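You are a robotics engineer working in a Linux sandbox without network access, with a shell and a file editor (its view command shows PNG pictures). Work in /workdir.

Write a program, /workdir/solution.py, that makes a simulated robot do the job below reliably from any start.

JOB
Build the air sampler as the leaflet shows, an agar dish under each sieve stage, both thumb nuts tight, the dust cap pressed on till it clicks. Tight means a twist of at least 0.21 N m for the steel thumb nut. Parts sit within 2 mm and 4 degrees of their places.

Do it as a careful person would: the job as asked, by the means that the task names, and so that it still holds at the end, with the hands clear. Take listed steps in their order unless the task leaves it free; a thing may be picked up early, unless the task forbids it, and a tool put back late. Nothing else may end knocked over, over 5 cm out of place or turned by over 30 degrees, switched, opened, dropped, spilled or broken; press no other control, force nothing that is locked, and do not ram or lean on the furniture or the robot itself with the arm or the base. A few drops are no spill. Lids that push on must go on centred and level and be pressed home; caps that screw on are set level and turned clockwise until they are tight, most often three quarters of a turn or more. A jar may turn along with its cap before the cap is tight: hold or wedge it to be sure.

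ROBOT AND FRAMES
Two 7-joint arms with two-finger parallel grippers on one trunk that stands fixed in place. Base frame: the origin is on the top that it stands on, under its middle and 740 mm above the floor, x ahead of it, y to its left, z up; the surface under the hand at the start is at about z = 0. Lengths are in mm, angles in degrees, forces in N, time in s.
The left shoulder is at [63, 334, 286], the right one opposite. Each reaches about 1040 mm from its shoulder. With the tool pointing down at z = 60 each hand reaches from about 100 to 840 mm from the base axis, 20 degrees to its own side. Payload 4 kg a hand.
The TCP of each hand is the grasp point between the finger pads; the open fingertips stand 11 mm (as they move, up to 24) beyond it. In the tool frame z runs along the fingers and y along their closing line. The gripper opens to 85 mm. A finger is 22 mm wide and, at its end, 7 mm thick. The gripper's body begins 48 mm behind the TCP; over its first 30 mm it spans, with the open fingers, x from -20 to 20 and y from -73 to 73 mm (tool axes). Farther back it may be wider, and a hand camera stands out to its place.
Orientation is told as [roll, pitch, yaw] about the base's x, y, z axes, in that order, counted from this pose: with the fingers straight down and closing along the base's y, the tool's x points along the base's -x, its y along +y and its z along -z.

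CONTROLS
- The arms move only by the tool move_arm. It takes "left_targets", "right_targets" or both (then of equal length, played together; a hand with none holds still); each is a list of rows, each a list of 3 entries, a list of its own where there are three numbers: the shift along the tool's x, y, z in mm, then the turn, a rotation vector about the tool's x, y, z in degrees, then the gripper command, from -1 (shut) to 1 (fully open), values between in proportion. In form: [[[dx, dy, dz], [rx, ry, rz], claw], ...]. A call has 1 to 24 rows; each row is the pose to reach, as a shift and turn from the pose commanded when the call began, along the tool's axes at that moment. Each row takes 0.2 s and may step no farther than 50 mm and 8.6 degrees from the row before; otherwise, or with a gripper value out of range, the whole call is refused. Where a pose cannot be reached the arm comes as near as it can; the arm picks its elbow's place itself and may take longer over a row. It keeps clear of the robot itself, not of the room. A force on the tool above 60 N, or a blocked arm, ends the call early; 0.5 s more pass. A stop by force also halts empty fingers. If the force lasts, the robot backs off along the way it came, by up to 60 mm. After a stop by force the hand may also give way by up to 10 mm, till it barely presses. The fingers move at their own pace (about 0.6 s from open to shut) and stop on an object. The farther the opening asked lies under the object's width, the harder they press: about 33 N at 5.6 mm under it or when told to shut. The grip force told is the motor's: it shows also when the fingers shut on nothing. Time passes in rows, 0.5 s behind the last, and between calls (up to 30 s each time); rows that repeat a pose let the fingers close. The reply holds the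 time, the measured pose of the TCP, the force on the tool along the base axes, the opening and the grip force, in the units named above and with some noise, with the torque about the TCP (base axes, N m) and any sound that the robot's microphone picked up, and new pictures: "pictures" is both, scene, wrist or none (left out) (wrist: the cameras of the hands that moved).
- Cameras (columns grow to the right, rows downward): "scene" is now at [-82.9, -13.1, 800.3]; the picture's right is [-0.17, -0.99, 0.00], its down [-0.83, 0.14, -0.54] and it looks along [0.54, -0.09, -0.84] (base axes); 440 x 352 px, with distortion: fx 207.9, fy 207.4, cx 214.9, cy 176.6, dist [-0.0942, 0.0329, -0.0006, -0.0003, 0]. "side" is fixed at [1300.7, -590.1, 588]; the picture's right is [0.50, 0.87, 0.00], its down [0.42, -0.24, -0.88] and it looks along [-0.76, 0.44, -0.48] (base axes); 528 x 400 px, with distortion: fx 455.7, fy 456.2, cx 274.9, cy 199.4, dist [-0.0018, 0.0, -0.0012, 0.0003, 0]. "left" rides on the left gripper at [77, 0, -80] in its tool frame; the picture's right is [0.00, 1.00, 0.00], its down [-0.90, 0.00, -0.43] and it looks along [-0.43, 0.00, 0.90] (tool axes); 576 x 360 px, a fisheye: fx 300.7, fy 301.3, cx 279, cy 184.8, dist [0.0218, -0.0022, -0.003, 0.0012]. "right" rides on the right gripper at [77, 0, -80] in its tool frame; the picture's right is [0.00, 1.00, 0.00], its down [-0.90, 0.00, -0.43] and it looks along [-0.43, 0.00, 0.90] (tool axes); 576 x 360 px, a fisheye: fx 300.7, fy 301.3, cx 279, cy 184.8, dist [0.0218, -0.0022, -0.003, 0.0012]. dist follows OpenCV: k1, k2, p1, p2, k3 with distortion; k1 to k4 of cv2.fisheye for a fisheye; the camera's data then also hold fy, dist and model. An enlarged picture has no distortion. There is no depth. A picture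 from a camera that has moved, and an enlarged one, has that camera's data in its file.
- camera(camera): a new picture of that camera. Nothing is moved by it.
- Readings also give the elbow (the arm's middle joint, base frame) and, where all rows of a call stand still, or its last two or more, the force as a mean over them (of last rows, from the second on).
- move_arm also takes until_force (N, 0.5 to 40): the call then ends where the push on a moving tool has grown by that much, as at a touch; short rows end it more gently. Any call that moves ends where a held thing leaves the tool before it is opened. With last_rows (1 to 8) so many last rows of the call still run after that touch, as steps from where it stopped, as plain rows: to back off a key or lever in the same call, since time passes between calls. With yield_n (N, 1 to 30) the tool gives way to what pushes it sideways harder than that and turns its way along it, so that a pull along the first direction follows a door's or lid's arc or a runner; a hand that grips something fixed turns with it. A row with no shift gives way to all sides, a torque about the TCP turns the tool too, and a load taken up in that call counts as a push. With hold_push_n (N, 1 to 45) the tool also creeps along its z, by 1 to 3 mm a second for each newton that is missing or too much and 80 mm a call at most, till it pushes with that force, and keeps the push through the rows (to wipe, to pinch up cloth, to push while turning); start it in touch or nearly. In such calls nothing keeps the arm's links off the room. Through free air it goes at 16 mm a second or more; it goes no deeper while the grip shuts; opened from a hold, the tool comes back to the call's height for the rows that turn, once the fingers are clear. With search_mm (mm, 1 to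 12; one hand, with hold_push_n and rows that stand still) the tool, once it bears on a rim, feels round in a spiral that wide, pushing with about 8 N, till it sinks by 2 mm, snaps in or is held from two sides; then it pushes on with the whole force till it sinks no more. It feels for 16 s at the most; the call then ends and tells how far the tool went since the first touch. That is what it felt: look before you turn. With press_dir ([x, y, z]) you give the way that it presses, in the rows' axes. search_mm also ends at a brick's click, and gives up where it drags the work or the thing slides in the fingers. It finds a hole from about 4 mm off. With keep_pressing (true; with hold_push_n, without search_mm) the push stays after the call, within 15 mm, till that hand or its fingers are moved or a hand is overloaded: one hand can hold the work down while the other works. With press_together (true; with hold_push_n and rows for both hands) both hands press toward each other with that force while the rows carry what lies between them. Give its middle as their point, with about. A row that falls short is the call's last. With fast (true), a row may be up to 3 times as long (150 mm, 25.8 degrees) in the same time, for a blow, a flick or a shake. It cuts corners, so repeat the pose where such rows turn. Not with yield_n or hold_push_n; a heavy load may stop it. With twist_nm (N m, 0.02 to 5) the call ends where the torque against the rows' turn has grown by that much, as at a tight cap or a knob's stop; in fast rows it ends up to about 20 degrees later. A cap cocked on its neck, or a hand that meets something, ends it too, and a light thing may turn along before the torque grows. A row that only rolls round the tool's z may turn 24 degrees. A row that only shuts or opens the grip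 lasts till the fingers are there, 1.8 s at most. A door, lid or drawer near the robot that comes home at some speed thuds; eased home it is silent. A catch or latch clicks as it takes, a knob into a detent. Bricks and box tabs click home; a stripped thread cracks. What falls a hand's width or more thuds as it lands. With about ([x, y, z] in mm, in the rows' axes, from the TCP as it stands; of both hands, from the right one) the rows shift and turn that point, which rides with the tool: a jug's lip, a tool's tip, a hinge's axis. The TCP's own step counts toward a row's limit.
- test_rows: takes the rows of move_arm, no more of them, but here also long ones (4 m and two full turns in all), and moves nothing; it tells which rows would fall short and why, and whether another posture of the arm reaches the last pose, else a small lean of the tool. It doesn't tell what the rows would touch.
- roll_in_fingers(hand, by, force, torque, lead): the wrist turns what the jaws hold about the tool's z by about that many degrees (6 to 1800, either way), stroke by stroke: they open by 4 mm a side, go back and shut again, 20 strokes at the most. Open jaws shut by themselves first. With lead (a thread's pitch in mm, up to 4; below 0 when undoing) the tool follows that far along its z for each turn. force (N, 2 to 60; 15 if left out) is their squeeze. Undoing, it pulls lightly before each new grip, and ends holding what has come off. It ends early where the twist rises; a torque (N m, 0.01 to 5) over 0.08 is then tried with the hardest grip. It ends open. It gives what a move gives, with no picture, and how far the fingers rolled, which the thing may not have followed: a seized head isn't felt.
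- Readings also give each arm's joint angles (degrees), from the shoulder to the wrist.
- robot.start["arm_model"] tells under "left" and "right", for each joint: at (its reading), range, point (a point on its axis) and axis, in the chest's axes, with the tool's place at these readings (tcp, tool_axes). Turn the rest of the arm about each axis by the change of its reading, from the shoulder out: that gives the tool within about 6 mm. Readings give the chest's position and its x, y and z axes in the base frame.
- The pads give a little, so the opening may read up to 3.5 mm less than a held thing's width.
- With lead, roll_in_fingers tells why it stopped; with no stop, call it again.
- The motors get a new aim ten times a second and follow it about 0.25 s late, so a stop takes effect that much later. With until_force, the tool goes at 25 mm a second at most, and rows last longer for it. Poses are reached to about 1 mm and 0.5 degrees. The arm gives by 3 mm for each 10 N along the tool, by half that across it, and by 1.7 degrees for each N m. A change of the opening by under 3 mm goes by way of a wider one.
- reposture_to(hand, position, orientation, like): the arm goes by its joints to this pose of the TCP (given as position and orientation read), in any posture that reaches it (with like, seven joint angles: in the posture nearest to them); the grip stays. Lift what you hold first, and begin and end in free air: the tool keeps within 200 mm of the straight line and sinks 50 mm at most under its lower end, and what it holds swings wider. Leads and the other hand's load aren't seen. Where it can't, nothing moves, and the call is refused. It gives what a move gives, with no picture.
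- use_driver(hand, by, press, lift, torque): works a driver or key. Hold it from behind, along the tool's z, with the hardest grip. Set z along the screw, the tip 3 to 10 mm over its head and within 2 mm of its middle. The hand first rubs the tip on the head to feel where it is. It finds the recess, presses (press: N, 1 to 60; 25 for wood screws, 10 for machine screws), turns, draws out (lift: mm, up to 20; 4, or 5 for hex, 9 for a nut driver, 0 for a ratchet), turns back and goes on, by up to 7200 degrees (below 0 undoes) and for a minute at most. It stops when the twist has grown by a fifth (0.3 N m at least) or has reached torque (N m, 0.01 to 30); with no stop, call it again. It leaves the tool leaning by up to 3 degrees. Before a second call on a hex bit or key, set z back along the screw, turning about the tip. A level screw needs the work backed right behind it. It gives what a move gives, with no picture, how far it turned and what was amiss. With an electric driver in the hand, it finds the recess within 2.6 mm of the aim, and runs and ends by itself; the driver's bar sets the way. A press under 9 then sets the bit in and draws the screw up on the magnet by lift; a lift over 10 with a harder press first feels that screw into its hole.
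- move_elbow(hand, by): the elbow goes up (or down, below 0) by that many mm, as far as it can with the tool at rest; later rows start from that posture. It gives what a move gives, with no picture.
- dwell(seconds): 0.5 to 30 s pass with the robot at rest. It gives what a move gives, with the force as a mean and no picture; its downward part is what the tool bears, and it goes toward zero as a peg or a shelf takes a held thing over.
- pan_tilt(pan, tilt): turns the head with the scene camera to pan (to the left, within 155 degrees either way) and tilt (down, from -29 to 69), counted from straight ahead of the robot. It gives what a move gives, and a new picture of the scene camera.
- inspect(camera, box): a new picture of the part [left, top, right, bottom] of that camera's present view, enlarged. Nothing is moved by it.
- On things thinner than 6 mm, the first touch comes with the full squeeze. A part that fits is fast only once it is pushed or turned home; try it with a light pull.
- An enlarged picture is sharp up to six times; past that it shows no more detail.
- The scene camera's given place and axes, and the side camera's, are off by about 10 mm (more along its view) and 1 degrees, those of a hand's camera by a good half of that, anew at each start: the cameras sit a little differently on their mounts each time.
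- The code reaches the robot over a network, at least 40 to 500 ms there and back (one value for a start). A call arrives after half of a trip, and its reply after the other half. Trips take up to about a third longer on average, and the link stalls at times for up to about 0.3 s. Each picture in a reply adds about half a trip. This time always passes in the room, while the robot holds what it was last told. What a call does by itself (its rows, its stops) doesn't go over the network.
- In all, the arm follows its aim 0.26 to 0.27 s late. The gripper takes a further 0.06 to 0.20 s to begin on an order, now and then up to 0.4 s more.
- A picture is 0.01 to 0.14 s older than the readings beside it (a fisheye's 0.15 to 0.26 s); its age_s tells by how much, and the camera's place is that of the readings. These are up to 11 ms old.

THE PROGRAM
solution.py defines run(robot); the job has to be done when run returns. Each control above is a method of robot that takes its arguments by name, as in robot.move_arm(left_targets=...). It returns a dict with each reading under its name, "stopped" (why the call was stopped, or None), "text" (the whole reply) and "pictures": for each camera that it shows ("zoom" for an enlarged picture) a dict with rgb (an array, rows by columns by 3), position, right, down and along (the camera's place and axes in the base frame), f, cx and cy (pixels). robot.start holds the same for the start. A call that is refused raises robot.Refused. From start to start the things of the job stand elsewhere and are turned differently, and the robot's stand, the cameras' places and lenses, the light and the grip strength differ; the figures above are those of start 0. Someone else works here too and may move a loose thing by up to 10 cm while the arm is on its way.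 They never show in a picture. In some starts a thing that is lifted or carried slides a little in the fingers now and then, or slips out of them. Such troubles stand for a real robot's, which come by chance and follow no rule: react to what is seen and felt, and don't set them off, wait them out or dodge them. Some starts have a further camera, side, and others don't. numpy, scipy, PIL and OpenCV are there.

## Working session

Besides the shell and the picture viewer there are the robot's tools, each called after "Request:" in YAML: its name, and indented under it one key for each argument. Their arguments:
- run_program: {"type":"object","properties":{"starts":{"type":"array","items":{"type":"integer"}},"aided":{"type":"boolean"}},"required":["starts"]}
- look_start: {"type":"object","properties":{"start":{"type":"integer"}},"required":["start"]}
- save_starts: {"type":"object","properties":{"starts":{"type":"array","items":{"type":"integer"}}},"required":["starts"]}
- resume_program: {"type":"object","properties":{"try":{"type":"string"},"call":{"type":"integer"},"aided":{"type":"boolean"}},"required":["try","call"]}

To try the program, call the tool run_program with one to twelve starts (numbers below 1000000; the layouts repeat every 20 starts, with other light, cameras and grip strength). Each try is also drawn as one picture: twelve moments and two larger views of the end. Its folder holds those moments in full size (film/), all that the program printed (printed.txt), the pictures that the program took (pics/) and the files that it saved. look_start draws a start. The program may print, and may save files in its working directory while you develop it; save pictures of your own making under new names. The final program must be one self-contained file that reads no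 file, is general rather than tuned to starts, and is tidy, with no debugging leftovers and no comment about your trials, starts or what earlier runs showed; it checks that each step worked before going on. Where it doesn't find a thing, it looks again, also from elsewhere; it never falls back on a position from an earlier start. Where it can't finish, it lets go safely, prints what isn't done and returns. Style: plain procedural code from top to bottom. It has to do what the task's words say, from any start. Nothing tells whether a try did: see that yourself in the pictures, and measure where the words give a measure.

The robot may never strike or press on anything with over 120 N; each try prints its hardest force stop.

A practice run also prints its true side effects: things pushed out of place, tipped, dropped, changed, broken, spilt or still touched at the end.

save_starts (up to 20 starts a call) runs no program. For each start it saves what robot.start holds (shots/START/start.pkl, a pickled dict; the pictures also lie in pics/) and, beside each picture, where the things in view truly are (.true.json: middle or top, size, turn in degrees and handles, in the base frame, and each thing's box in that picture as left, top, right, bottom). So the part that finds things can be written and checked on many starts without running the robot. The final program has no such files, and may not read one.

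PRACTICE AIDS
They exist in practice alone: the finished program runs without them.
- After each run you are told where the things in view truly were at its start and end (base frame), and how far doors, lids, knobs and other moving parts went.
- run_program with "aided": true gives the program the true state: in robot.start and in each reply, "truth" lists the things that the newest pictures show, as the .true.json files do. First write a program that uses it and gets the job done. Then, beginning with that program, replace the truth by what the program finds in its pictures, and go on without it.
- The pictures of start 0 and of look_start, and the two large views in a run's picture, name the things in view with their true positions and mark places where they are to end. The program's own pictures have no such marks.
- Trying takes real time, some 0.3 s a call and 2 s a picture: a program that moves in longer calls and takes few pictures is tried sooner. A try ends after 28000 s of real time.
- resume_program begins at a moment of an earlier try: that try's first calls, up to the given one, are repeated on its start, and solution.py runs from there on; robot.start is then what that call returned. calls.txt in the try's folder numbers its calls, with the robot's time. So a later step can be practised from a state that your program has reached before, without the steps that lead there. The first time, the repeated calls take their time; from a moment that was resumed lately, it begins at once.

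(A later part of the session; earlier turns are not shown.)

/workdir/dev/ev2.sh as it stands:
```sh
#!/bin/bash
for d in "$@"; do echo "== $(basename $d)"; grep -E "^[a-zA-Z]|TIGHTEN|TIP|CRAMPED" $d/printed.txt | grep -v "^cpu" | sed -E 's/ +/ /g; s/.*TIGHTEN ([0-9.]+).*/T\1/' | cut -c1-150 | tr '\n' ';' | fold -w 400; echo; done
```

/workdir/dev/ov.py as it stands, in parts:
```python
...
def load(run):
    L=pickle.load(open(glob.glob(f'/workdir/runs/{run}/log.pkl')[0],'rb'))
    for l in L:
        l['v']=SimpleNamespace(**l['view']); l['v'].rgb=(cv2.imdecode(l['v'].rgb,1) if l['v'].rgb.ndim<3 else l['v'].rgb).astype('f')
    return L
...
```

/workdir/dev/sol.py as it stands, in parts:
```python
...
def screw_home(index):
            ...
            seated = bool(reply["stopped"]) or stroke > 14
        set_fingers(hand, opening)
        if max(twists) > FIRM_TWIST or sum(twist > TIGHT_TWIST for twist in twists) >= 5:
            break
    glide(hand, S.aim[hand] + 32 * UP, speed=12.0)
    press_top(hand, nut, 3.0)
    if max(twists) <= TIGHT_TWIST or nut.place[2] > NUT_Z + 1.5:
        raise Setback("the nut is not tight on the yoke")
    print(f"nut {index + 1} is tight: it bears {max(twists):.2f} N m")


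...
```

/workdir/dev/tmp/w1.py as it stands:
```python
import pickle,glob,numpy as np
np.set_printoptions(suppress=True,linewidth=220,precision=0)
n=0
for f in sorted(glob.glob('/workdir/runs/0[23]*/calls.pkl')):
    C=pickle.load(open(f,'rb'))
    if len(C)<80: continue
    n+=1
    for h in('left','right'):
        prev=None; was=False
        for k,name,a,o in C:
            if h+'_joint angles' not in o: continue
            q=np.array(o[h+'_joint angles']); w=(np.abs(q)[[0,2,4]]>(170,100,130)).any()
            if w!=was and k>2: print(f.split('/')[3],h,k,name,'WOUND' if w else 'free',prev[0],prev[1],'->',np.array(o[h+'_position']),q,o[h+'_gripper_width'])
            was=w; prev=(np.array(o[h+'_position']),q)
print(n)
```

Request:
run_program:
  starts: [187,190,191,192,193,194,195,196,197,198,199,205]
  aided: true

```text
start 187: the program ran to its end; ended at 1711 s after 748 calls; force stops 0; side effects: none; picture: runs/041_start187/film.png
truly, at the start (base frame, mm): agar dish middle [384.0, -64.0, 7.0], turned 138.0 degrees; blue sieve stage middle [247.0, -342.0, 13.0], turned -104.0 degrees; agar dish middle [316.0, -39.0, 7.0], turned -110.0 degrees; green sieve stage middle [355.0, -294.0, 13.0], turned -34.0 degrees; agar dish middle [267.0, 249.0, 7.0], turned 67.0 degrees; yellow sieve stage middle [258.0, -114.0, 13.0], turned 105.0 degrees; agar dish middle [260.0, 142.0, 7.0], turned 151.0 degrees; orange sieve stage middle [84.0, -136.0, 13.0], turned -3.0 degrees; agar dish middle [144.0, 518.0, 7.0], turned -166.0 degrees; red sieve stage middle [158.0, -232.0, 13.0], turned -5.0 degrees; inlet cone middle [365.0, 414.0, 28.0], turned -163.0 degrees; black yoke middle [59.0, 151.0, 5.0], turned -142.0 degrees; steel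 thumb nut middle [280.0, 438.0, 8.0], turned 153.0 degrees; steel thumb nut middle [172.0, 266.0, 8.0], turned 128.0 degrees; white dust cap middle [367.0, 149.0, 8.0], turned -128.0 degrees
truly, at the end (base frame, mm): agar dish middle [186.0, 50.0, 100.0], turned 150.0 degrees; blue sieve stage middle [186.0, 50.0, 43.0], turned -64.0 degrees; agar dish middle [186.0, 50.0, 58.0], turned -79.0 degrees; green sieve stage middle [186.0, 50.0, 64.0], turned 6.0 degrees; agar dish middle [187.0, 50.0, 79.0], turned 47.0 degrees; yellow sieve stage middle [186.0, 50.0, 85.0], turned 105.0 degrees; agar dish middle [185.0, 50.0, 37.0], turned -179.0 degrees; orange sieve stage middle [185.0, 50.0, 106.0], turned 16.0 degrees; agar dish middle [185.0, 49.0, 121.0], turned -47.0 degrees; red sieve stage middle [185.0, 50.0, 127.0], turned -55.0 degrees; inlet cone middle [185.0, 51.0, 163.0], turned 127.0 degrees; black yoke middle [186.0, 50.0, 171.0], turned -90.0 degrees; steel thumb nut middle [185.0, -15.0, 183.0], turned -126.0 degrees; steel thumb nut middle [185.0, 115.0, 183.0], turned -92.0 degrees; white dust cap middle [185.0, 51.0, 187.0], turned -132.0 degrees
7.0} stop:  p [185.7, 50.5, 204.3] F [-1.8, -1.7, 14.1] T [-0.04, -0.06, -0.03] w 23.3 {'heard': 'snap'}
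#741 t1697 pressed True True off [-0.01  1.22 -1.5 ]
#744 t1700 locate cap True [185.6   50.01 179.    50.1 ] sup 0.7 true- [-0.6   0.99  0.    0.  ]
#744 t1700 CHECKPOINT cap
the cap has clicked
#744 t1700 CHECKPOINT RECOVER
   #747 t1708.4 move_elbow {'hand': 'right', 'by': 10.0} stop:  p [463.8, -449.2, 420.9] F [-0.3, 0.4, -0.1] T [0.01, 0.0, -0.01] w 37.1 
#748 t1711 END
cpu 93 rss 404

start 190: the program ran to its end; ended at 1353 s after 622 calls; force stops 0; side effects: none; picture: runs/041_start190/film.png
truly, at the start (base frame, mm): agar dish middle [850.0, -303.0, 7.0], turned 121.0 degrees; blue sieve stage middle [244.0, -364.0, 13.0], turned -166.0 degrees; agar dish middle [470.0, -81.0, 7.0], turned 160.0 degrees; green sieve stage middle [435.0, 20.0, 13.0], turned 122.0 degrees; agar dish middle [594.0, -276.0, 7.0], turned -8.0 degrees; yellow sieve stage middle [125.0, -210.0, 13.0], turned 92.0 degrees; agar dish middle [841.0, -85.0, 7.0], turned -34.0 degrees; orange sieve stage middle [287.0, -259.0, 13.0], turned -104.0 degrees; agar dish middle [705.0, -288.0, 7.0], turned 113.0 degrees; red sieve stage middle [466.0, -335.0, 13.0], turned 83.0 degrees; inlet cone middle [335.0, -365.0, 28.0], turned 97.0 degrees; black yoke middle [700.0, -55.0, 5.0], turned -61.0 degrees; steel thumb nut middle [679.0, -371.0, 8.0], turned -41.0 degrees; steel thumb nut middle [537.0, 42.0, 8.0], turned 30.0 degrees; white dust cap middle [572.0, -144.0, 8.0], turned -124.0 degrees; sampler leaflet middle [465.0, 201.0, 133.0], turned 3.0 degrees
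truly, at the end (base frame, mm): agar dish middle [450.0, -184.0, 121.0], turned 162.0 degrees; blue sieve stage middle [450.0, -185.0, 43.0], turned 26.0 degrees; agar dish middle [450.0, -185.0, 37.0], turned 111.0 degrees; green sieve stage middle [450.0, -185.0, 64.0], turned 122.0 degrees; agar dish middle [450.0, -186.0, 58.0], turned 22.0 degrees; yellow sieve stage middle [450.0, -185.0, 85.0], turned 74.0 degrees; agar dish middle [450.0, -185.0, 100.0], turned -15.0 degrees; orange sieve stage middle [450.0, -185.0, 106.0], turned 37.0 degrees; agar dish middle [450.0, -185.0, 79.0], turned 153.0 degrees; red sieve stage middle [450.0, -185.0, 127.0], turned 120.0 degrees; inlet cone middle [450.0, -185.0, 163.0], turned -172.0 degrees; black yoke middle [450.0, -185.0, 171.0], turned 0.0 degrees; steel thumb nut middle [385.0, -185.0, 183.0], turned 65.0 degrees; steel thumb nut middle [515.0, -185.0, 183.0], turned -62.0 degrees; white dust cap middle [450.0, -185.0, 187.0], turned -83.0 degrees; sampler leaflet middle [465.0, 202.0, 133.0], turned 3.0 degrees
 -0.1   0.23 -0.1 ]
   #613 t1337.3 move_arm {'until_force': 17.0} stop: stopped in row 21 (right hand): the force on the tool changed by as much as p [450.9, -185.0, 206.7] F [-0.2, -0.5, 1.6] T [0.0, 0.02, -0.02] w 24.2 {'heard': 'snap'}
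#613 t1337 pressed True True off [0.38 0.32 0.3 ]
#616 t1341 locate cap True [ 451.56 -185.7   179.     40.2 ] sup 0.69 true- [-1.56  0.7   0.    0.  ]
#616 t1341 CHECKPOINT cap
the cap has clicked
#616 t1341 CHECKPOINT RECOVER
#622 t1353 END
cpu 104 rss 577

start 191: the program ran to its end; ended at 1288 s after 595 calls; force stops 0; side effects: none; picture: runs/041_start191/film.png
truly, at the start (base frame, mm): agar dish middle [771.0, -352.0, 7.0], turned -47.0 degrees; blue sieve stage middle [401.0, -324.0, 13.0], turned 132.0 degrees; agar dish middle [507.0, -306.0, 7.0], turned -20.0 degrees; green sieve stage middle [229.0, -256.0, 13.0], turned -7.0 degrees; agar dish middle [670.0, -183.0, 7.0], turned 24.0 degrees; yellow sieve stage middle [314.0, -156.0, 13.0], turned -5.0 degrees; agar dish middle [585.0, -86.0, 7.0], turned 153.0 degrees; orange sieve stage middle [496.0, -73.0, 13.0], turned -83.0 degrees; agar dish middle [986.0, -217.0, 7.0], turned 131.0 degrees; red sieve stage middle [318.0, -336.0, 13.0], turned 97.0 degrees; inlet cone middle [709.0, -270.0, 28.0], turned 138.0 degrees; black yoke middle [831.0, -93.0, 5.0], turned 95.0 degrees; steel thumb nut middle [568.0, -16.0, 8.0], turned -9.0 degrees; steel thumb nut middle [640.0, -371.0, 8.0], turned -156.0 degrees; white dust cap middle [650.0, -123.0, 8.0], turned 31.0 degrees; sampler leaflet middle [422.0, 162.0, 133.0], turned -3.0 degrees
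truly, at the end (base frame, mm): agar dish middle [500.0, -185.0, 79.0], turned -16.0 degrees; blue sieve stage middle [500.0, -185.0, 43.0], turned -94.0 degrees; agar dish middle [500.0, -185.0, 37.0], turned 21.0 degrees; green sieve stage middle [500.0, -185.0, 64.0], turned 15.0 degrees; agar dish middle [500.0, -185.0, 121.0], turned 104.0 degrees; yellow sieve stage middle [500.0, -185.0, 85.0], turned 5.0 degrees; agar dish middle [501.0, -185.0, 58.0], turned 133.0 degrees; orange sieve stage middle [500.0, -185.0, 106.0], turned -113.0 degrees; agar dish middle [500.0, -185.0, 100.0], turned -107.0 degrees; red sieve stage middle [500.0, -185.0, 127.0], turned 138.0 degrees; inlet cone middle [499.0, -185.0, 163.0], turned 168.0 degrees; black yoke middle [499.0, -185.0, 171.0], turned -180.0 degrees; steel thumb nut middle [565.0, -185.0, 183.0], turned 47.0 degrees; steel thumb nut middle [435.0, -185.0, 183.0], turned -58.0 degrees; white dust cap middle [499.0, -185.0, 187.0], turned 50.0 degrees; sampler leaflet middle [422.0, 162.0, 133.0], turned -3.0 degrees
. ] sup 0.51 true- [ 0.59  0.09 -0.1   0.  ]
#582 t1265 settle err [-0.11 -0.32 -0.    0.02  0.  ]
   #583 t1269.8 move_arm {'until_force': 17.0} stop:  p [499.4, -185.9, 205.7] F [-2.7, -0.3, 15.0] T [0.02, 0.08, 0.01] w 23.7 {'heard': 'snap'}
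#586 t1273 pressed True True off [0.06 0.34 0.5 ]
#589 t1276 locate cap True [ 498.44 -185.23  179.     40.2 ] sup 0.68 true- [0.56 0.23 0.   0.  ]
#589 t1276 CHECKPOINT cap
the cap has clicked
#589 t1276 CHECKPOINT RECOVER
#595 t1288 END
cpu 91 rss 471

start 192: the program ran to its end; ended at 1546 s after 623 calls; force stops 0; side effects: none; picture: runs/041_start192/film.png
truly, at the start (base frame, mm): agar dish middle [443.0, -289.0, 7.0], turned -131.0 degrees; blue sieve stage middle [268.0, -249.0, 13.0], turned -36.0 degrees; agar dish middle [517.0, -295.0, 7.0], turned 101.0 degrees; green sieve stage middle [363.0, -261.0, 13.0], turned -83.0 degrees; agar dish middle [903.0, -284.0, 7.0], turned -87.0 degrees; yellow sieve stage middle [190.0, -335.0, 13.0], turned -98.0 degrees; agar dish middle [680.0, -126.0, 7.0], turned -77.0 degrees; orange sieve stage middle [162.0, -159.0, 13.0], turned 14.0 degrees; agar dish middle [775.0, -196.0, 7.0], turned -162.0 degrees; red sieve stage middle [417.0, -411.0, 13.0], turned -52.0 degrees; inlet cone middle [641.0, -320.0, 28.0], turned -152.0 degrees; black yoke middle [808.0, -30.0, 5.0], turned 21.0 degrees; steel thumb nut middle [555.0, -108.0, 8.0], turned 57.0 degrees; steel thumb nut middle [589.0, -47.0, 8.0], turned 2.0 degrees; white dust cap middle [999.0, -297.0, 8.0], turned -87.0 degrees; sampler leaflet middle [527.0, 195.0, 133.0], turned 18.0 degrees
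truly, at the end (base frame, mm): agar dish middle [550.0, -184.0, 79.0], turned -31.0 degrees; blue sieve stage middle [550.0, -185.0, 43.0], turned -159.0 degrees; agar dish middle [550.0, -185.0, 37.0], turned 100.0 degrees; green sieve stage middle [550.0, -185.0, 64.0], turned -53.0 degrees; agar dish middle [550.0, -185.0, 121.0], turned -47.0 degrees; yellow sieve stage middle [550.0, -185.0, 85.0], turned -34.0 degrees; agar dish middle [550.0, -185.0, 58.0], turned -58.0 degrees; orange sieve stage middle [550.0, -185.0, 106.0], turned 112.0 degrees; agar dish middle [550.0, -184.0, 100.0], turned -130.0 degrees; red sieve stage middle [550.0, -186.0, 127.0], turned -2.0 degrees; inlet cone middle [550.0, -185.0, 163.0], turned -112.0 degrees; black yoke middle [549.0, -186.0, 171.0], turned 0.0 degrees; steel thumb nut middle [615.0, -185.0, 183.0], turned 76.0 degrees; steel thumb nut middle [485.0, -185.0, 183.0], turned 73.0 degrees; white dust cap middle [550.0, -185.0, 187.0], turned 43.0 degrees; sampler leaflet middle [527.0, 195.0, 133.0], turned 18.0 degrees
 stop:  p [549.8, -185.2, 206.4] F [-4.1, -2.0, 15.6] T [0.0, 0.13, 0.02] w 23.2 {'heard': 'snap'}
#613 t1526 pressed True True off [-0.32  0.72  0.31]
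#616 t1530 locate cap True [ 549.88 -184.97  179.     40.  ] sup 0.69 true- [ 0.12 -0.03  0.    0.  ]
#616 t1530 CHECKPOINT cap
the cap has clicked
#616 t1530 CHECKPOINT RECOVER
   #623 t1545.9 move_elbow {'hand': 'right', 'by': 10.0} stop:  p [245.2, -551.1, 415.7] F [0.3, -0.4, -0.2] T [0.03, -0.01, 0.02] w 37.0 
#623 t1546 END
cpu 78 rss 364

start 193: the program ran to its end; ended at 1984 s after 763 calls; force stops 0; side effects: none; picture: runs/041_start193/film.png
truly, at the start (base frame, mm): agar dish middle [133.0, -5.0, 7.0], turned -137.0 degrees; blue sieve stage middle [319.0, -345.0, 13.0], turned -151.0 degrees; agar dish middle [305.0, -180.0, 7.0], turned -125.0 degrees; green sieve stage middle [101.0, -209.0, 13.0], turned -143.0 degrees; agar dish middle [183.0, 260.0, 7.0], turned 158.0 degrees; yellow sieve stage middle [143.0, -567.0, 13.0], turned -42.0 degrees; agar dish middle [168.0, 343.0, 7.0], turned 118.0 degrees; orange sieve stage middle [164.0, -353.0, 13.0], turned 145.0 degrees; agar dish middle [173.0, 68.0, 7.0], turned 153.0 degrees; red sieve stage middle [243.0, -467.0, 13.0], turned 147.0 degrees; inlet cone middle [390.0, -148.0, 28.0], turned -104.0 degrees; black yoke middle [40.0, 162.0, 5.0], turned 69.0 degrees; steel thumb nut middle [339.0, -76.0, 8.0], turned -154.0 degrees; steel thumb nut middle [274.0, -73.0, 8.0], turned -43.0 degrees; white dust cap middle [320.0, 80.0, 8.0], turned -62.0 degrees
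truly, at the end (base frame, mm): agar dish middle [185.0, -151.0, 58.0], turned 3.0 degrees; blue sieve stage middle [185.0, -150.0, 43.0], turned -164.0 degrees; agar dish middle [185.0, -151.0, 37.0], turned -155.0 degrees; green sieve stage middle [185.0, -151.0, 64.0], turned 131.0 degrees; agar dish middle [185.0, -151.0, 100.0], turned -141.0 degrees; yellow sieve stage middle [185.0, -151.0, 85.0], turned -167.0 degrees; agar dish middle [186.0, -151.0, 121.0], turned -170.0 degrees; orange sieve stage middle [185.0, -151.0, 106.0], turned 84.0 degrees; agar dish middle [185.0, -151.0, 79.0], turned 173.0 degrees; red sieve stage middle [185.0, -151.0, 127.0], turned 133.0 degrees; inlet cone middle [185.0, -151.0, 163.0], turned -94.0 degrees; black yoke middle [185.0, -151.0, 171.0], turned -90.0 degrees; steel thumb nut middle [185.0, -215.0, 183.0], turned -95.0 degrees; steel thumb nut middle [185.0, -85.0, 183.0], turned -35.0 degrees; white dust cap middle [185.0, -151.0, 187.0], turned -72.0 degrees
p 0.54 true- [-0.69 -0.86  0.19  0.  ]
#753 t1960 settle err [ 0.17 -0.08  0.41 -0.14  0.1 ]
   #754 t1964.8 move_arm {'until_force': 17.0} stop:  p [185.6, -152.2, 206.4] F [-0.2, 3.1, 14.6] T [0.14, 0.02, 0.0] w 23.8 {'heard': 'snap'}
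#757 t1969 pressed True True off [ 0.18 -0.22  0.22]
#760 t1972 locate cap True [ 185.24 -150.43  179.    -49.9 ] sup 0.68 true- [-0.24 -0.57  0.    0.  ]
#760 t1972 CHECKPOINT cap
the cap has clicked
#760 t1972 CHECKPOINT RECOVER
#763 t1984 END
cpu 109 rss 417

start 194: the program ran to its end; ended at 1336 s after 555 calls; force stops 0; side effects: none; picture: runs/041_start194/film.png
truly, at the start (base frame, mm): agar dish middle [733.0, -283.0, 7.0], turned 95.0 degrees; blue sieve stage middle [359.0, -262.0, 13.0], turned -168.0 degrees; agar dish middle [893.0, -158.0, 7.0], turned -89.0 degrees; green sieve stage middle [286.0, -351.0, 13.0], turned 21.0 degrees; agar dish middle [824.0, -82.0, 7.0], turned -1.0 degrees; yellow sieve stage middle [169.0, -260.0, 13.0], turned -90.0 degrees; agar dish middle [579.0, -281.0, 7.0], turned 128.0 degrees; orange sieve stage middle [480.0, -353.0, 13.0], turned 111.0 degrees; agar dish middle [542.0, -104.0, 7.0], turned 36.0 degrees; red sieve stage middle [208.0, -119.0, 13.0], turned -164.0 degrees; inlet cone middle [756.0, -169.0, 28.0], turned 29.0 degrees; black yoke middle [764.0, 36.0, 5.0], turned -69.0 degrees; steel thumb nut middle [899.0, -273.0, 8.0], turned 134.0 degrees; steel thumb nut middle [632.0, -351.0, 8.0], turned 149.0 degrees; white dust cap middle [656.0, -263.0, 8.0], turned 70.0 degrees; sampler leaflet middle [420.0, 85.0, 133.0], turned -6.0 degrees
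truly, at the end (base frame, mm): agar dish middle [550.0, -185.0, 79.0], turned 136.0 degrees; blue sieve stage middle [549.0, -185.0, 43.0], turned -137.0 degrees; agar dish middle [549.0, -186.0, 121.0], turned -59.0 degrees; green sieve stage middle [549.0, -185.0, 64.0], turned -73.0 degrees; agar dish middle [549.0, -184.0, 100.0], turned 15.0 degrees; yellow sieve stage middle [550.0, -185.0, 85.0], turned -115.0 degrees; agar dish middle [550.0, -184.0, 58.0], turned -111.0 degrees; orange sieve stage middle [550.0, -185.0, 106.0], turned 151.0 degrees; agar dish middle [550.0, -185.0, 37.0], turned -14.0 degrees; red sieve stage middle [550.0, -186.0, 127.0], turned 177.0 degrees; inlet cone middle [549.0, -186.0, 163.0], turned 59.0 degrees; black yoke middle [550.0, -186.0, 171.0], turned 180.0 degrees; steel thumb nut middle [485.0, -185.0, 183.0], turned -126.0 degrees; steel thumb nut middle [615.0, -185.0, 183.0], turned -117.0 degrees; white dust cap middle [549.0, -186.0, 187.0], turned 150.0 degrees; sampler leaflet middle [420.0, 85.0, 133.0], turned -6.0 degrees
.52 true- [ 0.85 -0.58  1.05  0.  ]
#543 t1311 settle err [-0.17 -0.06 -0.45  0.09  0.1 ]
   #544 t1316.2 move_arm {'until_force': 17.0} stop:  p [550.7, -184.9, 207.4] F [-1.6, -1.0, 13.3] T [-0.03, 0.13, -0.03] w 22.8 {'heard': 'snap'}
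#546 t1318 pressed True True off [-0.35 -0.54 -0.75]
#549 t1322 locate cap True [ 549.2  -185.22  179.     40.4 ] sup 0.68 true- [-0.2  -0.78  0.    0.  ]
#549 t1322 CHECKPOINT cap
the cap has clicked
#549 t1322 CHECKPOINT RECOVER
#555 t1336 END
cpu 68 rss 363

start 195: the program ran to its end; ended at 1872 s after 869 calls; force stops 0; side effects: none; picture: runs/041_start195/film.png
truly, at the start (base frame, mm): agar dish middle [290.0, -350.0, 7.0], turned -149.0 degrees; blue sieve stage middle [151.0, -170.0, 13.0], turned -164.0 degrees; agar dish middle [324.0, -187.0, 7.0], turned 41.0 degrees; green sieve stage middle [396.0, 4.0, 13.0], turned 62.0 degrees; agar dish middle [587.0, -362.0, 7.0], turned -125.0 degrees; yellow sieve stage middle [33.0, -165.0, 13.0], turned -19.0 degrees; agar dish middle [365.0, -89.0, 7.0], turned 156.0 degrees; orange sieve stage middle [123.0, -64.0, 13.0], turned 123.0 degrees; agar dish middle [630.0, -211.0, 7.0], turned 39.0 degrees; red sieve stage middle [194.0, -346.0, 13.0], turned -54.0 degrees; inlet cone middle [532.0, -64.0, 28.0], turned 123.0 degrees; black yoke middle [667.0, -106.0, 5.0], turned 154.0 degrees; steel thumb nut middle [764.0, -364.0, 8.0], turned 22.0 degrees; steel thumb nut middle [867.0, -337.0, 8.0], turned -119.0 degrees; white dust cap middle [404.0, -323.0, 8.0], turned -18.0 degrees; sampler leaflet middle [473.0, 201.0, 133.0], turned 14.0 degrees
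truly, at the end (base frame, mm): agar dish middle [450.0, -185.0, 121.0], turned 132.0 degrees; blue sieve stage middle [450.0, -185.0, 43.0], turned -178.0 degrees; agar dish middle [449.0, -186.0, 37.0], turned -69.0 degrees; green sieve stage middle [449.0, -185.0, 64.0], turned 42.0 degrees; agar dish middle [450.0, -185.0, 100.0], turned -84.0 degrees; yellow sieve stage middle [450.0, -185.0, 85.0], turned -33.0 degrees; agar dish middle [450.0, -185.0, 58.0], turned 117.0 degrees; orange sieve stage middle [450.0, -185.0, 106.0], turned 63.0 degrees; agar dish middle [449.0, -185.0, 79.0], turned 69.0 degrees; red sieve stage middle [450.0, -186.0, 127.0], turned -3.0 degrees; inlet cone middle [450.0, -185.0, 163.0], turned 134.0 degrees; black yoke middle [450.0, -186.0, 171.0], turned 180.0 degrees; steel thumb nut middle [515.0, -185.0, 183.0], turned 107.0 degrees; steel thumb nut middle [385.0, -185.0, 183.0], turned -11.0 degrees; white dust cap middle [450.0, -185.0, 187.0], turned 21.0 degrees; sampler leaflet middle [473.0, 201.0, 133.0], turned 14.0 degrees
.48 true- [-0.95  0.37  0.21  1.  ]
#857 t1846 settle err [ 0.    0.16  0.4  -0.04  0.1 ]
   #858 t1851.3 move_arm {'until_force': 17.0} stop:  p [452.5, -183.2, 205.4] F [-2.0, -0.9, 14.4] T [-0.04, 0.11, -0.02] w 24.2 {'heard': 'snap'}
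#860 t1854 pressed True True off [ 1.07  1.05 -1.21]
#863 t1857 locate cap True [ 451.15 -185.31  179.     40.  ] sup 0.67 true- [-1.15  0.31  0.    0.  ]
#863 t1857 CHECKPOINT cap
the cap has clicked
#863 t1857 CHECKPOINT RECOVER
#869 t1872 END
cpu 71 rss 365

start 196: the program ran to its end; ended at 1405 s after 609 calls; force stops 0; side effects: none; picture: runs/041_start196/film.png
truly, at the start (base frame, mm): agar dish middle [870.0, -135.0, 7.0], turned 35.0 degrees; blue sieve stage middle [263.0, -378.0, 13.0], turned 82.0 degrees; agar dish middle [863.0, -266.0, 7.0], turned -23.0 degrees; green sieve stage middle [180.0, -207.0, 13.0], turned 27.0 degrees; agar dish middle [551.0, -294.0, 7.0], turned -47.0 degrees; yellow sieve stage middle [263.0, -296.0, 13.0], turned -77.0 degrees; agar dish middle [631.0, -336.0, 7.0], turned 12.0 degrees; orange sieve stage middle [622.0, -93.0, 13.0], turned -171.0 degrees; agar dish middle [544.0, -358.0, 7.0], turned 85.0 degrees; red sieve stage middle [245.0, -8.0, 13.0], turned -76.0 degrees; inlet cone middle [419.0, -195.0, 28.0], turned 179.0 degrees; black yoke middle [1013.0, -294.0, 5.0], turned 12.0 degrees; steel thumb nut middle [728.0, -207.0, 8.0], turned 20.0 degrees; steel thumb nut middle [780.0, -273.0, 8.0], turned -23.0 degrees; white dust cap middle [794.0, -77.0, 8.0], turned 98.0 degrees; sampler leaflet middle [558.0, 164.0, 133.0], turned 13.0 degrees
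truly, at the end (base frame, mm): agar dish middle [550.0, -185.0, 121.0], turned 65.0 degrees; blue sieve stage middle [550.0, -185.0, 43.0], turned 8.0 degrees; agar dish middle [550.0, -185.0, 100.0], turned 18.0 degrees; green sieve stage middle [550.0, -185.0, 64.0], turned 14.0 degrees; agar dish middle [551.0, -185.0, 37.0], turned 63.0 degrees; yellow sieve stage middle [550.0, -185.0, 85.0], turned 44.0 degrees; agar dish middle [551.0, -186.0, 58.0], turned 52.0 degrees; orange sieve stage middle [550.0, -185.0, 106.0], turned 149.0 degrees; agar dish middle [551.0, -185.0, 79.0], turned 124.0 degrees; red sieve stage middle [550.0, -186.0, 127.0], turned -96.0 degrees; inlet cone middle [550.0, -186.0, 163.0], turned 169.0 degrees; black yoke middle [549.0, -186.0, 171.0], turned -180.0 degrees; steel thumb nut middle [615.0, -185.0, 183.0], turned 106.0 degrees; steel thumb nut middle [485.0, -185.0, 183.0], turned 84.0 degrees; white dust cap middle [550.0, -186.0, 187.0], turned 112.0 degrees; sampler leaflet middle [558.0, 164.0, 133.0], turned 13.0 degrees
 0.51 true- [-0.48 -0.33 -0.1   1.  ]
#596 t1380 settle err [ 0.09 -0.33  1.   -0.26 -0.1 ]
   #597 t1385.3 move_arm {'until_force': 17.0} stop:  p [550.0, -186.0, 205.6] F [-2.3, -1.0, 14.4] T [0.0, 0.14, -0.02] w 22.9 {'heard': 'snap'}
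#600 t1388 pressed True True off [ 0.52 -0.26  0.  ]
#603 t1391 locate cap True [ 550.8  -185.55  179.     40.4 ] sup 0.67 true- [-0.8  -0.45  0.    0.  ]
#603 t1391 CHECKPOINT cap
the cap has clicked
#603 t1391 CHECKPOINT RECOVER
#609 t1405 END
cpu 78 rss 363

start 197: the program ran to its end; ended at 1442 s after 586 calls; force stops 0; side effects: none; picture: runs/041_start197/film.png
truly, at the start (base frame, mm): agar dish middle [963.0, -322.0, 7.0], turned -38.0 degrees; blue sieve stage middle [204.0, -294.0, 13.0], turned 142.0 degrees; agar dish middle [846.0, -128.0, 7.0], turned 89.0 degrees; green sieve stage middle [433.0, -77.0, 13.0], turned 55.0 degrees; agar dish middle [786.0, -246.0, 7.0], turned 131.0 degrees; yellow sieve stage middle [463.0, -296.0, 13.0], turned -29.0 degrees; agar dish middle [758.0, -316.0, 7.0], turned 55.0 degrees; orange sieve stage middle [402.0, -171.0, 13.0], turned 40.0 degrees; agar dish middle [651.0, -313.0, 7.0], turned -132.0 degrees; red sieve stage middle [268.0, -176.0, 13.0], turned -171.0 degrees; inlet cone middle [561.0, -338.0, 28.0], turned -7.0 degrees; black yoke middle [698.0, -35.0, 5.0], turned -92.0 degrees; steel thumb nut middle [661.0, -153.0, 8.0], turned -105.0 degrees; steel thumb nut middle [756.0, -125.0, 8.0], turned -179.0 degrees; white dust cap middle [639.0, -380.0, 8.0], turned -44.0 degrees; sampler leaflet middle [422.0, 109.0, 133.0], turned 8.0 degrees
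truly, at the end (base frame, mm): agar dish middle [551.0, -186.0, 121.0], turned 97.0 degrees; blue sieve stage middle [550.0, -185.0, 43.0], turned 172.0 degrees; agar dish middle [551.0, -186.0, 100.0], turned 109.0 degrees; green sieve stage middle [550.0, -185.0, 64.0], turned 34.0 degrees; agar dish middle [551.0, -185.0, 58.0], turned -124.0 degrees; yellow sieve stage middle [551.0, -185.0, 85.0], turned 71.0 degrees; agar dish middle [550.0, -184.0, 79.0], turned 95.0 degrees; orange sieve stage middle [550.0, -186.0, 106.0], turned -90.0 degrees; agar dish middle [551.0, -185.0, 37.0], turned -131.0 degrees; red sieve stage middle [551.0, -186.0, 127.0], turned -173.0 degrees; inlet cone middle [550.0, -186.0, 163.0], turned 32.0 degrees; black yoke middle [550.0, -186.0, 171.0], turned 180.0 degrees; steel thumb nut middle [615.0, -185.0, 183.0], turned -1.0 degrees; steel thumb nut middle [485.0, -185.0, 183.0], turned -98.0 degrees; white dust cap middle [550.0, -186.0, 187.0], turned 4.0 degrees; sampler leaflet middle [422.0, 109.0, 133.0], turned 8.0 degrees
 0.45 true- [-1.1   0.08 -0.3   1.  ]
#573 t1416 settle err [ 0.22 -0.43 -0.2  -0.12  0.  ]
   #574 t1420.7 move_arm {'until_force': 17.0} stop:  p [551.9, -184.7, 206.9] F [-2.2, -0.8, 16.0] T [0.01, 0.14, 0.02] w 22.6 {'heard': 'snap'}
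#577 t1424 pressed True True off [-0.02  0.31  0.3 ]
#580 t1427 locate cap True [ 550.7  -186.39  179.     39.6 ] sup 0.66 true- [-0.7   0.39  0.    0.  ]
#580 t1427 CHECKPOINT cap
the cap has clicked
#580 t1427 CHECKPOINT RECOVER
#586 t1442 END
cpu 84 rss 364

start 198: the program ran to its end; ended at 1531 s after 645 calls; force stops 0; side effects: none; picture: runs/041_start198/film.png
truly, at the start (base frame, mm): agar dish middle [392.0, -40.0, 7.0], turned 143.0 degrees; blue sieve stage middle [362.0, -338.0, 13.0], turned -25.0 degrees; agar dish middle [358.0, 360.0, 7.0], turned -73.0 degrees; green sieve stage middle [78.0, -151.0, 13.0], turned 51.0 degrees; agar dish middle [308.0, 211.0, 7.0], turned 169.0 degrees; yellow sieve stage middle [233.0, -279.0, 13.0], turned -112.0 degrees; agar dish middle [323.0, 72.0, 7.0], turned -31.0 degrees; orange sieve stage middle [242.0, 87.0, 13.0], turned 158.0 degrees; agar dish middle [170.0, 390.0, 7.0], turned 112.0 degrees; red sieve stage middle [353.0, -234.0, 13.0], turned 20.0 degrees; inlet cone middle [271.0, -93.0, 28.0], turned 58.0 degrees; black yoke middle [126.0, 135.0, 5.0], turned 114.0 degrees; steel thumb nut middle [119.0, -4.0, 8.0], turned 1.0 degrees; steel thumb nut middle [5.0, 192.0, 8.0], turned 50.0 degrees; white dust cap middle [365.0, 160.0, 8.0], turned -115.0 degrees
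truly, at the end (base frame, mm): agar dish middle [185.0, -51.0, 58.0], turned 143.0 degrees; blue sieve stage middle [185.0, -50.0, 43.0], turned -8.0 degrees; agar dish middle [185.0, -50.0, 121.0], turned -132.0 degrees; green sieve stage middle [184.0, -50.0, 64.0], turned 151.0 degrees; agar dish middle [184.0, -51.0, 79.0], turned 149.0 degrees; yellow sieve stage middle [184.0, -50.0, 85.0], turned -92.0 degrees; agar dish middle [185.0, -50.0, 37.0], turned -51.0 degrees; orange sieve stage middle [184.0, -51.0, 106.0], turned 58.0 degrees; agar dish middle [184.0, -50.0, 100.0], turned -177.0 degrees; red sieve stage middle [184.0, -51.0, 127.0], turned 30.0 degrees; inlet cone middle [184.0, -51.0, 163.0], turned 58.0 degrees; black yoke middle [184.0, -51.0, 171.0], turned -90.0 degrees; steel thumb nut middle [185.0, 15.0, 183.0], turned -174.0 degrees; steel thumb nut middle [185.0, -115.0, 183.0], turned -35.0 degrees; white dust cap middle [184.0, -51.0, 187.0], turned -134.0 degrees
 0.32 0.2  0.01 0.1 ]
   #639 t1518.6 move_arm {'until_force': 17.0} stop: stopped in row 21 (left hand): the force on the tool changed by as much as  p [184.8, -51.7, 205.5] F [0.1, 0.4, 1.8] T [-0.02, -0.01, -0.02] w 23.9 {'heard': 'snap'}
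#639 t1519 pressed True True off [-0.17 -0.18  0.3 ]
#642 t1521 locate cap True [184.87 -51.48 179.   -49.9 ] sup 0.67 true- [-0.87  0.48  0.    0.  ]
#642 t1521 CHECKPOINT cap
the cap has clicked
#642 t1521 CHECKPOINT RECOVER
#645 t1531 END
cpu 95 rss 408

start 199: the program ran to its end; ended at 1393 s after 676 calls; force stops 0; side effects: none; picture: runs/041_start199/film.png
truly, at the start (base frame, mm): agar dish middle [734.0, -51.0, 7.0], turned -42.0 degrees; blue sieve stage middle [183.0, -209.0, 13.0], turned 81.0 degrees; agar dish middle [739.0, -357.0, 7.0], turned 148.0 degrees; green sieve stage middle [95.0, -233.0, 13.0], turned 111.0 degrees; agar dish middle [548.0, -300.0, 7.0], turned 129.0 degrees; yellow sieve stage middle [247.0, 22.0, 13.0], turned 18.0 degrees; agar dish middle [758.0, -279.0, 7.0], turned 159.0 degrees; orange sieve stage middle [216.0, -379.0, 13.0], turned 80.0 degrees; agar dish middle [416.0, -357.0, 7.0], turned 107.0 degrees; red sieve stage middle [285.0, -139.0, 13.0], turned -149.0 degrees; inlet cone middle [532.0, -53.0, 28.0], turned -38.0 degrees; black yoke middle [646.0, -180.0, 5.0], turned 25.0 degrees; steel thumb nut middle [656.0, -283.0, 8.0], turned 68.0 degrees; steel thumb nut middle [812.0, -64.0, 8.0], turned -128.0 degrees; white dust cap middle [859.0, -267.0, 8.0], turned 59.0 degrees; sampler leaflet middle [524.0, 185.0, 133.0], turned -8.0 degrees
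truly, at the end (base frame, mm): agar dish middle [451.0, -184.0, 79.0], turned -22.0 degrees; blue sieve stage middle [450.0, -185.0, 43.0], turned 82.0 degrees; agar dish middle [449.0, -184.0, 121.0], turned -172.0 degrees; green sieve stage middle [450.0, -184.0, 64.0], turned 97.0 degrees; agar dish middle [450.0, -185.0, 37.0], turned 169.0 degrees; yellow sieve stage middle [450.0, -184.0, 85.0], turned -2.0 degrees; agar dish middle [450.0, -185.0, 100.0], turned 179.0 degrees; orange sieve stage middle [450.0, -184.0, 106.0], turned 139.0 degrees; agar dish middle [451.0, -185.0, 58.0], turned 147.0 degrees; red sieve stage middle [449.0, -184.0, 127.0], turned -149.0 degrees; inlet cone middle [449.0, -184.0, 163.0], turned -30.0 degrees; black yoke middle [449.0, -185.0, 171.0], turned 0.0 degrees; steel thumb nut middle [515.0, -185.0, 183.0], turned 162.0 degrees; steel thumb nut middle [385.0, -185.0, 183.0], turned -44.0 degrees; white dust cap middle [449.0, -184.0, 187.0], turned 100.0 degrees; sampler leaflet middle [524.0, 185.0, 133.0], turned -8.0 degrees
.18 0.1  0.01 0.1 ]
   #667 t1377.2 move_arm {'until_force': 17.0} stop: stopped in row 21 (right hand): the force on the tool changed by as much as p [448.6, -184.3, 206.3] F [0.9, -0.2, 0.9] T [-0.06, -0.12, -0.02] w 23.4 {'heard': 'snap'}
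#667 t1377 pressed True True off [-0.32  0.21  0.1 ]
#670 t1380 locate cap True [ 448.13 -184.54  179.     39.9 ] sup 0.68 true- [0.87 0.54 0.   0.  ]
#670 t1380 CHECKPOINT cap
the cap has clicked
#670 t1380 CHECKPOINT RECOVER
#676 t1393 END
cpu 80 rss 386

start 205: the program ran to its end; ended at 1610 s after 811 calls; force stops 0; side effects: none; picture: runs/041_start205/film.png
truly, at the start (base frame, mm): agar dish middle [533.0, -283.0, 7.0], turned 10.0 degrees; blue sieve stage middle [90.0, -93.0, 13.0], turned -136.0 degrees; agar dish middle [280.0, -260.0, 7.0], turned -165.0 degrees; green sieve stage middle [202.0, -158.0, 13.0], turned -150.0 degrees; agar dish middle [404.0, -99.0, 7.0], turned 119.0 degrees; yellow sieve stage middle [-83.0, -121.0, 13.0], turned -2.0 degrees; agar dish middle [435.0, -259.0, 7.0], turned -104.0 degrees; orange sieve stage middle [150.0, -259.0, 13.0], turned 120.0 degrees; agar dish middle [607.0, -261.0, 7.0], turned 112.0 degrees; red sieve stage middle [195.0, -50.0, 13.0], turned -40.0 degrees; inlet cone middle [483.0, -24.0, 28.0], turned 156.0 degrees; black yoke middle [335.0, -20.0, 5.0], turned 13.0 degrees; steel thumb nut middle [400.0, -359.0, 8.0], turned -160.0 degrees; steel thumb nut middle [470.0, -168.0, 8.0], turned 158.0 degrees; white dust cap middle [682.0, -310.0, 8.0], turned -6.0 degrees; sampler leaflet middle [320.0, 138.0, 133.0], turned 3.0 degrees
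truly, at the end (base frame, mm): agar dish middle [350.0, -185.0, 100.0], turned 47.0 degrees; blue sieve stage middle [350.0, -185.0, 43.0], turned -26.0 degrees; agar dish middle [350.0, -185.0, 37.0], turned -61.0 degrees; green sieve stage middle [350.0, -185.0, 64.0], turned 62.0 degrees; agar dish middle [350.0, -185.0, 58.0], turned 70.0 degrees; yellow sieve stage middle [350.0, -185.0, 85.0], turned -102.0 degrees; agar dish middle [351.0, -185.0, 79.0], turned 16.0 degrees; orange sieve stage middle [349.0, -185.0, 106.0], turned 81.0 degrees; agar dish middle [349.0, -185.0, 121.0], turned 141.0 degrees; red sieve stage middle [349.0, -185.0, 127.0], turned -50.0 degrees; inlet cone middle [349.0, -184.0, 163.0], turned 92.0 degrees; black yoke middle [350.0, -185.0, 171.0], turned 0.0 degrees; steel thumb nut middle [285.0, -185.0, 183.0], turned -51.0 degrees; steel thumb nut middle [415.0, -185.0, 183.0], turned -106.0 degrees; white dust cap middle [349.0, -184.0, 187.0], turned 39.0 degrees; sampler leaflet middle [320.0, 138.0, 133.0], turned 3.0 degrees
1] sup 0.51 true- [0.93 0.1  0.   0.  ]
#798 t1586 settle err [-0.2   0.41  0.    0.25 -0.1 ]
   #799 t1590.5 move_arm {'until_force': 17.0} stop:  p [348.8, -185.3, 205.6] F [-3.3, -0.2, 16.2] T [0.04, 0.04, -0.02] w 22.6 {'heard': 'snap'}
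#802 t1594 pressed True True off [ 0.82  0.72 -1.39]
#805 t1596 locate cap True [ 348.9  -184.16  179.     40.3 ] sup 0.68 true- [0.1  0.16 0.   0.  ]
#805 t1596 CHECKPOINT cap
the cap has clicked
#805 t1596 CHECKPOINT RECOVER
#811 t1610 END
cpu 110 rss 575
```

```bash
cd /workdir/dev; ./ev2.sh ../runs/041_* | sed -E 's/T0\.[0-9]+;//g; s/ is tight: it bears//g'; cd tmp; sed -i 's/0\[23\]\*/04[1-9]*/' w1.py; python3 w1.py | cut -c1-200; cat > w3.py <<'EOF'
import pickle,glob,sys,numpy as np
np.set_printoptions(suppress=True,linewidth=220,precision=0)
for f in sorted(glob.glob(f'/workdir/runs/{sys.argv[1]}*/calls.pkl')):
    C=pickle.load(open(f,'rb')); n=0; big=[]
    for (k0,_,_,p),(k,name,a,o) in zip(C,C[1:]):
        if name=='move_elbow':
            h=a['hand']; n+=1; d=np.linalg.norm(np.array(o[h+'_position'])-p[h+'_position'])
            if d>2.5 or o['stopped']: big.append((k,h[0],round(d,1),np.array(o[h+'_position']),np.array(p[h+'_joint angles'])[:4],np.array(o[h+'_joint angles'])[:4],o['stopped']))
    Q=np.array([o[h+'_joint angles'] for _,_,_,o in C[3:] for h in('left','right') if h+'_joint angles' in o])
    print(f.split('/')[3],n,np.abs(Q).max(0)); [print('   ',*b) for b in big]
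EOF
python3 w3.py 041
```

```text
== 041_start187
the left hand fell short of its goal;the left hand fell short of its goal;the right hand fell short of its goal;nut 1 0.35 N m;nut 2 0.34 N m;nut 1 0.34 N m;the cap has clicked;
== 041_start190
the dish is not where it was;the cone has slipped out of the fingers;the nut has slipped out of the fingers;#356 t719 TIP lying nut [-0.68 0.02 34.29];#371 t748 TIP nut [ 5.28 0.01 29.96];nut 1 0.35 N m;nut 2 0.35 N m;nut 1 0.39 N m;the cap has clicked;
== 041_start191
the blue has slipped out of the fingers;the dish is not where it was;the yoke has slipped out of the fingers;nut 1 0.41 N m;nut 2 0.35 N m;nut 1 0.35 N m;the cap has clicked;
== 041_start192
nut 1 0.38 N m;nut 2 0.34 N m;nut 1 0.36 N m;the cap has clicked;
== 041_start193
the dish is not where it was;#157 t442 APPROACH dish left [ 80. -38. 33. 130. 16.] open 43 skew 0 CRAMPED merit 9.7;#188 t514 APPROACH green left [ 101. -208. 30. 35. 0.] open 62 skew 0 CRAMPED merit 11.9;nut 1 0.35 N m;nut 2 0.40 N m;nut 1 0.34 N m;the cap has clicked;
== 041_start194
nut 1 0.34 N m;nut 2 0.35 N m;nut 1 0.35 N m;the cap has clicked;
== 041_start195
nut 1 0.29 N m;nut 2 0.30 N m;nut 1 0.32 N m;the cap has clicked;
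== 041_start196
the fingers closed to 0 mm on the yellow;the yellow is not where it was;nut 1 0.35 N m;nut 2 0.34 N m;nut 1 0.34 N m;the cap has clicked;
== 041_start197
the dish has slipped out of the fingers;no clear way for the right hand;#326 t760 APPROACH nut right [ 661. -154. 35. 355. -8.] open 36 skew 0 CRAMPED merit 12.4;nut 1 0.36 N m;nut 2 0.34 N m;nut 1 0.38 N m;the cap has clicked;
== 041_start198
the right hand fell short of its goal;the nut is not where it was;nut 1 0.34 N m;nut 2 0.37 N m;nut 1 0.38 N m;the cap has clicked;
== 041_start199
the cone has slipped out of the fingers;nut 1 0.35 N m;nut 2 0.37 N m;nut 1 0.35 N m;the cap has clicked;
== 041_start205
the blue has slipped out of the fingers;the cone has slipped out of the fingers;the cone is not where it was;nut 1 0.35 N m;nut 2 0.33 N m;nut 1 0.36 N m;the cap has clicked;
12
041_start187 32 [115.  75.  61. 141.  81. 100. 149.]
041_start190 8 [ 62.  79.  58. 142.  48. 103. 148.]
041_start191 7 [ 64.  84.  55. 142.  36. 103. 139.]
041_start192 10 [128.  79.  66. 142.  45. 102. 146.]
041_start193 25 [123.  72.  71. 142.  43. 111. 166.]
041_start194 5 [ 73.  78.  65. 141.  42. 103. 131.]
041_start195 2 [ 71.  78.  41. 141.  41. 102. 138.]
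041_start196 7 [ 70.  86.  66. 142.  45. 103. 147.]
041_start197 5 [ 70.  76.  64. 141.  36. 103. 142.]
041_start198 20 [104.  75.  52. 138.  39. 110. 134.]
041_start199 2 [ 68.  75.  40. 142.  36. 103. 119.]
041_start205 9 [117.  85.  79. 142.  42. 103. 140.]
```

```bash
cd /workdir/dev; for r in 187 198; do grep -B3 -A2 "fell short" ../runs/041_start$r/printed.txt | cut -c1-170; done; grep -B7 -A6 "closed to" ../runs/041_start196/printed.txt | cut -c1-190;  grep -B7 -A6 "no clear" ../runs/041_start197/printed.txt | cut -c1-190; grep -B12 -A8 "cone is not" ../runs/041_start205/printed.txt | cut -c1-190
```

```text
#283 t655 picked [ 0.08  0.   23.5 ] w 53.8 f 26.1
   #285 t662.4 move_arm {'until_force': 3.0} stop: stopped in row 10 (left hand): the force on the tool changed by as much as  p [325.6, 0.7, 23.1] F [0.0, -0.1, 1.0] T [
#287 t665 RELEASED stage [325.65   0.7    0.   -51.3 ] [326.   0.  63. -51.  -0.]
the left hand fell short of its goal
#289 t672 CHECKPOINT RECOVER
the left hand fell short of its goal
#290 t676 CHECKPOINT RECOVER
#294 t688 APPROACH orange  right [326.   1.  24.  50.   0.] open 70 skew 0  merit 40.9
--
#395 t922 lowered True off [-1.05 -0.25  0.  ] seat [186.61  48.98 114.  ]
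#398 t924 locate red True [185.75  48.79 114.    50.3 ] sup 0.54 true- [ -0.75   0.21 -21.     0.  ]
#398 t924 CHECKPOINT red
the right hand fell short of its goal
#400 t932 CHECKPOINT RECOVER
#402 t942 APPROACH cone  left [366. 414.  57.  20.   0.] open 32 skew 0  merit 40.7
   #397 t889.9 move_arm {'until_force': 4.0} stop: stopped in row 4 (left hand): the force on the tool changed by as much as w p [184.7, 15.1, 209.9] F [-0.5, 0.7, -0.1] 
#397 t890 thread True off [-1.27  0.4   7.3 ]
#399 t893 CHECKPOINT nut
the right hand fell short of its goal
#405 t917 CHECKPOINT RECOVER
   #407 t922.0 move_elbow {'hand': 'right', 'by': 17.268116768711252} stop:  p [19.9, 181.3, 137.6] F [0.0, -1.1, 0.8] T [-0.02, -0.01, 0.01] w 85.2 
   #162 t371.9 move_elbow {'hand': 'right', 'by': 10.0} stop:  p [273.6, -267.1, 136.9] F [0.0, 0.7, -0.6] T [0.01, 0.0, -0.01] w 85.5 
#162 t372 APPROACH yellow  right [ 263. -295.   27.  250.   16.] open 70 skew 0  merit 32.8
#163 t372 stock right [ 264. -295.] 125 15 missing 
#165 t375 locate yellow True [ 263.22 -295.15    0.      0.  ] sup 0.68 true- [-0.22 -0.85  0.    0.  ]
   #166 TRUTH NEW yellow sieve stage [277.0, -237.0, 13.0] tilt 0
#166 t376 settle err [-0.33 -0.22 -1.69  0.23  0.1 ]
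   #167 t379.2 move_arm {'until_force': 7.0} stop:  p [263.5, -295.0, 26.6] F [0.0, 0.4, -0.2] T [0.01, -0.01, -0.02] w 70.5 
the fingers closed to 0 mm on the yellow
#168 t381 CHECKPOINT RECOVER
#173 t390 APPROACH yellow  right [ 263. -296.   27.  250.   16.] open 70 skew 0  merit 32.8
#174 t390 stock right [ 263. -295.] 125 15 missing 
the yellow is not where it was
#174 t390 CHECKPOINT RECOVER
#179 t399 APPROACH yellow  right [ 279. -237.   26.  270.    8.] open 70 skew 0  merit 33.7
#294 t685 CHECKPOINT cone
#295 t696 APPROACH yoke  right [699. -36.  25.  88.   0.] open 50 skew 0  merit 37.2
#296 t696 stock right [699. -36.] 125 15 missing 
#298 t699 locate yoke True [699.05 -35.24   0.    88.17] sup 0.64 true- [-1.05  0.24  0.   -0.17]
#299 t701 settle err [-0.35 -1.06 -1.04  0.13  0.2 ]
   #300 t702.8 move_arm {'until_force': 7.0} stop:  p [699.9, -36.1, 24.9] F [0.5, -0.8, 0.1] T [-0.01, 0.02, 0.0] w 49.8 
#302 t706 picked [ 0.64  0.   24.8 ] w 34.1 f 45.0
no clear way for the right hand
#302 t706 CHECKPOINT RECOVER
   #306 t718.4 move_arm {'until_force': 3.0} stop: stopped in row 11 (right hand): the force on the tool changed by as much as p [298.8, -147.8, 24.8] F [0.6, 0.6, 0.5] T [-0.08, 0.06, 0.02]
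#308 t722 RELEASED yoke [ 299.41 -147.4     0.     36.57] [ 298. -149.   63.   37.    0.]
#311 t727 APPROACH yoke  right [ 299. -147.   25.   37.    0.] open 50 skew 0  merit 41.0
#312 t727 stock right [ 299. -147.] 125 15 missing 
#314 t730 locate yoke True [ 300.62 -148.01    0.     36.59] sup 0.7 true- [-0.62  1.01  0.    0.41]
#310 t660 locate cone True [ 535.9  -174.71    0.    257.09] sup 0.45 true- [  5.1   18.71  -9.04 114.  ]
#311 t662 settle err [ 1.    0.31  1.14  0.01 -0.3 ]
   #312 t666.0 move_arm {'until_force': 7.0} stop:  p [535.1, -175.7, 36.2] F [0.2, -0.1, -0.2] T [-0.03, -0.04, 0.0] w 70.4 
#314 t669 picked [ 0.84  0.   36.4 ] w 53.3 f 21.3
   #315 TRUTH NEW inlet cone [523.0, -279.0, 34.0] tilt 114
   #316 t674.1 move_arm {'until_force': 3.0} stop: stopped in row 10 (right hand): the force on the tool changed by as much as p [524.6, -300.7, 36.3] F [0.0, -0.2, 0.1] T [-0.02, -0.01, -0.
   #317 TRUTH NEW inlet cone [521.0, -280.0, 18.0] tilt 114
#318 t677 RELEASED lying cone [ 524.42 -299.8     0.    -86.41] [ 525. -300.   74.   94.    0.]
   #320 TRUTH NEW inlet cone [449.0, -343.0, 28.0] tilt 0
   #321 t687.4 move_elbow {'hand': 'right', 'by': 166.85148978999996} stop:  p [517.2, -190.8, 95.7] F [1.0, -0.6, 0.3] T [0.02, 0.03, 0.03] w 85.0 
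#321 t687 APPROACH cone lying cone right [ 524. -288.   36.  -86.   58.] open 70 skew 0  merit 25.6
#322 t687 locate cone False [ 524.42 -299.8     0.    -86.41] sup 0.0 true- [-75.42 -43.2    0.96   0.  ]
the cone is not where it was
#322 t687 CHECKPOINT RECOVER
   #330 t704.8 move_elbow {'hand': 'right', 'by': 38.17357299567118} stop:  p [526.8, -290.6, 143.9] F [0.0, 0.5, -0.3] T [0.06, 0.0, 0.01] w 85.0 
#331 t705 FALLEN cone guess [ 524. -300.    0.] cone found [ 448.11 -342.13    0.      0.      0.      0.  ] score 0.64 margin 0.19 true- [ 0.89 -0.87  0.    0.  ]
#331 t705 FALLEN cone guess [ 524. -300.    0.] lying cone found [ 458.49 -330.72    0.     62.2     0.      0.  ] score 0.21 margin -0.14 true- [ -9.49 -12.28   0.96   0.  ]
#332 t715 APPROACH cone  right [ 448. -342.   57.   10.    0.] open 32 skew 0  merit 40.3
#333 t715 stock right [ 448. -342.] 125 15 missing 
#335 t718 locate cone True [ 448.1  -342.33    0.      0.  ] sup 0.69 true- [ 0.9  -0.67  0.    0.  ]
#336 t720 settle err [ 0.6  -0.97  0.35  0.1  -0.2 ]
```

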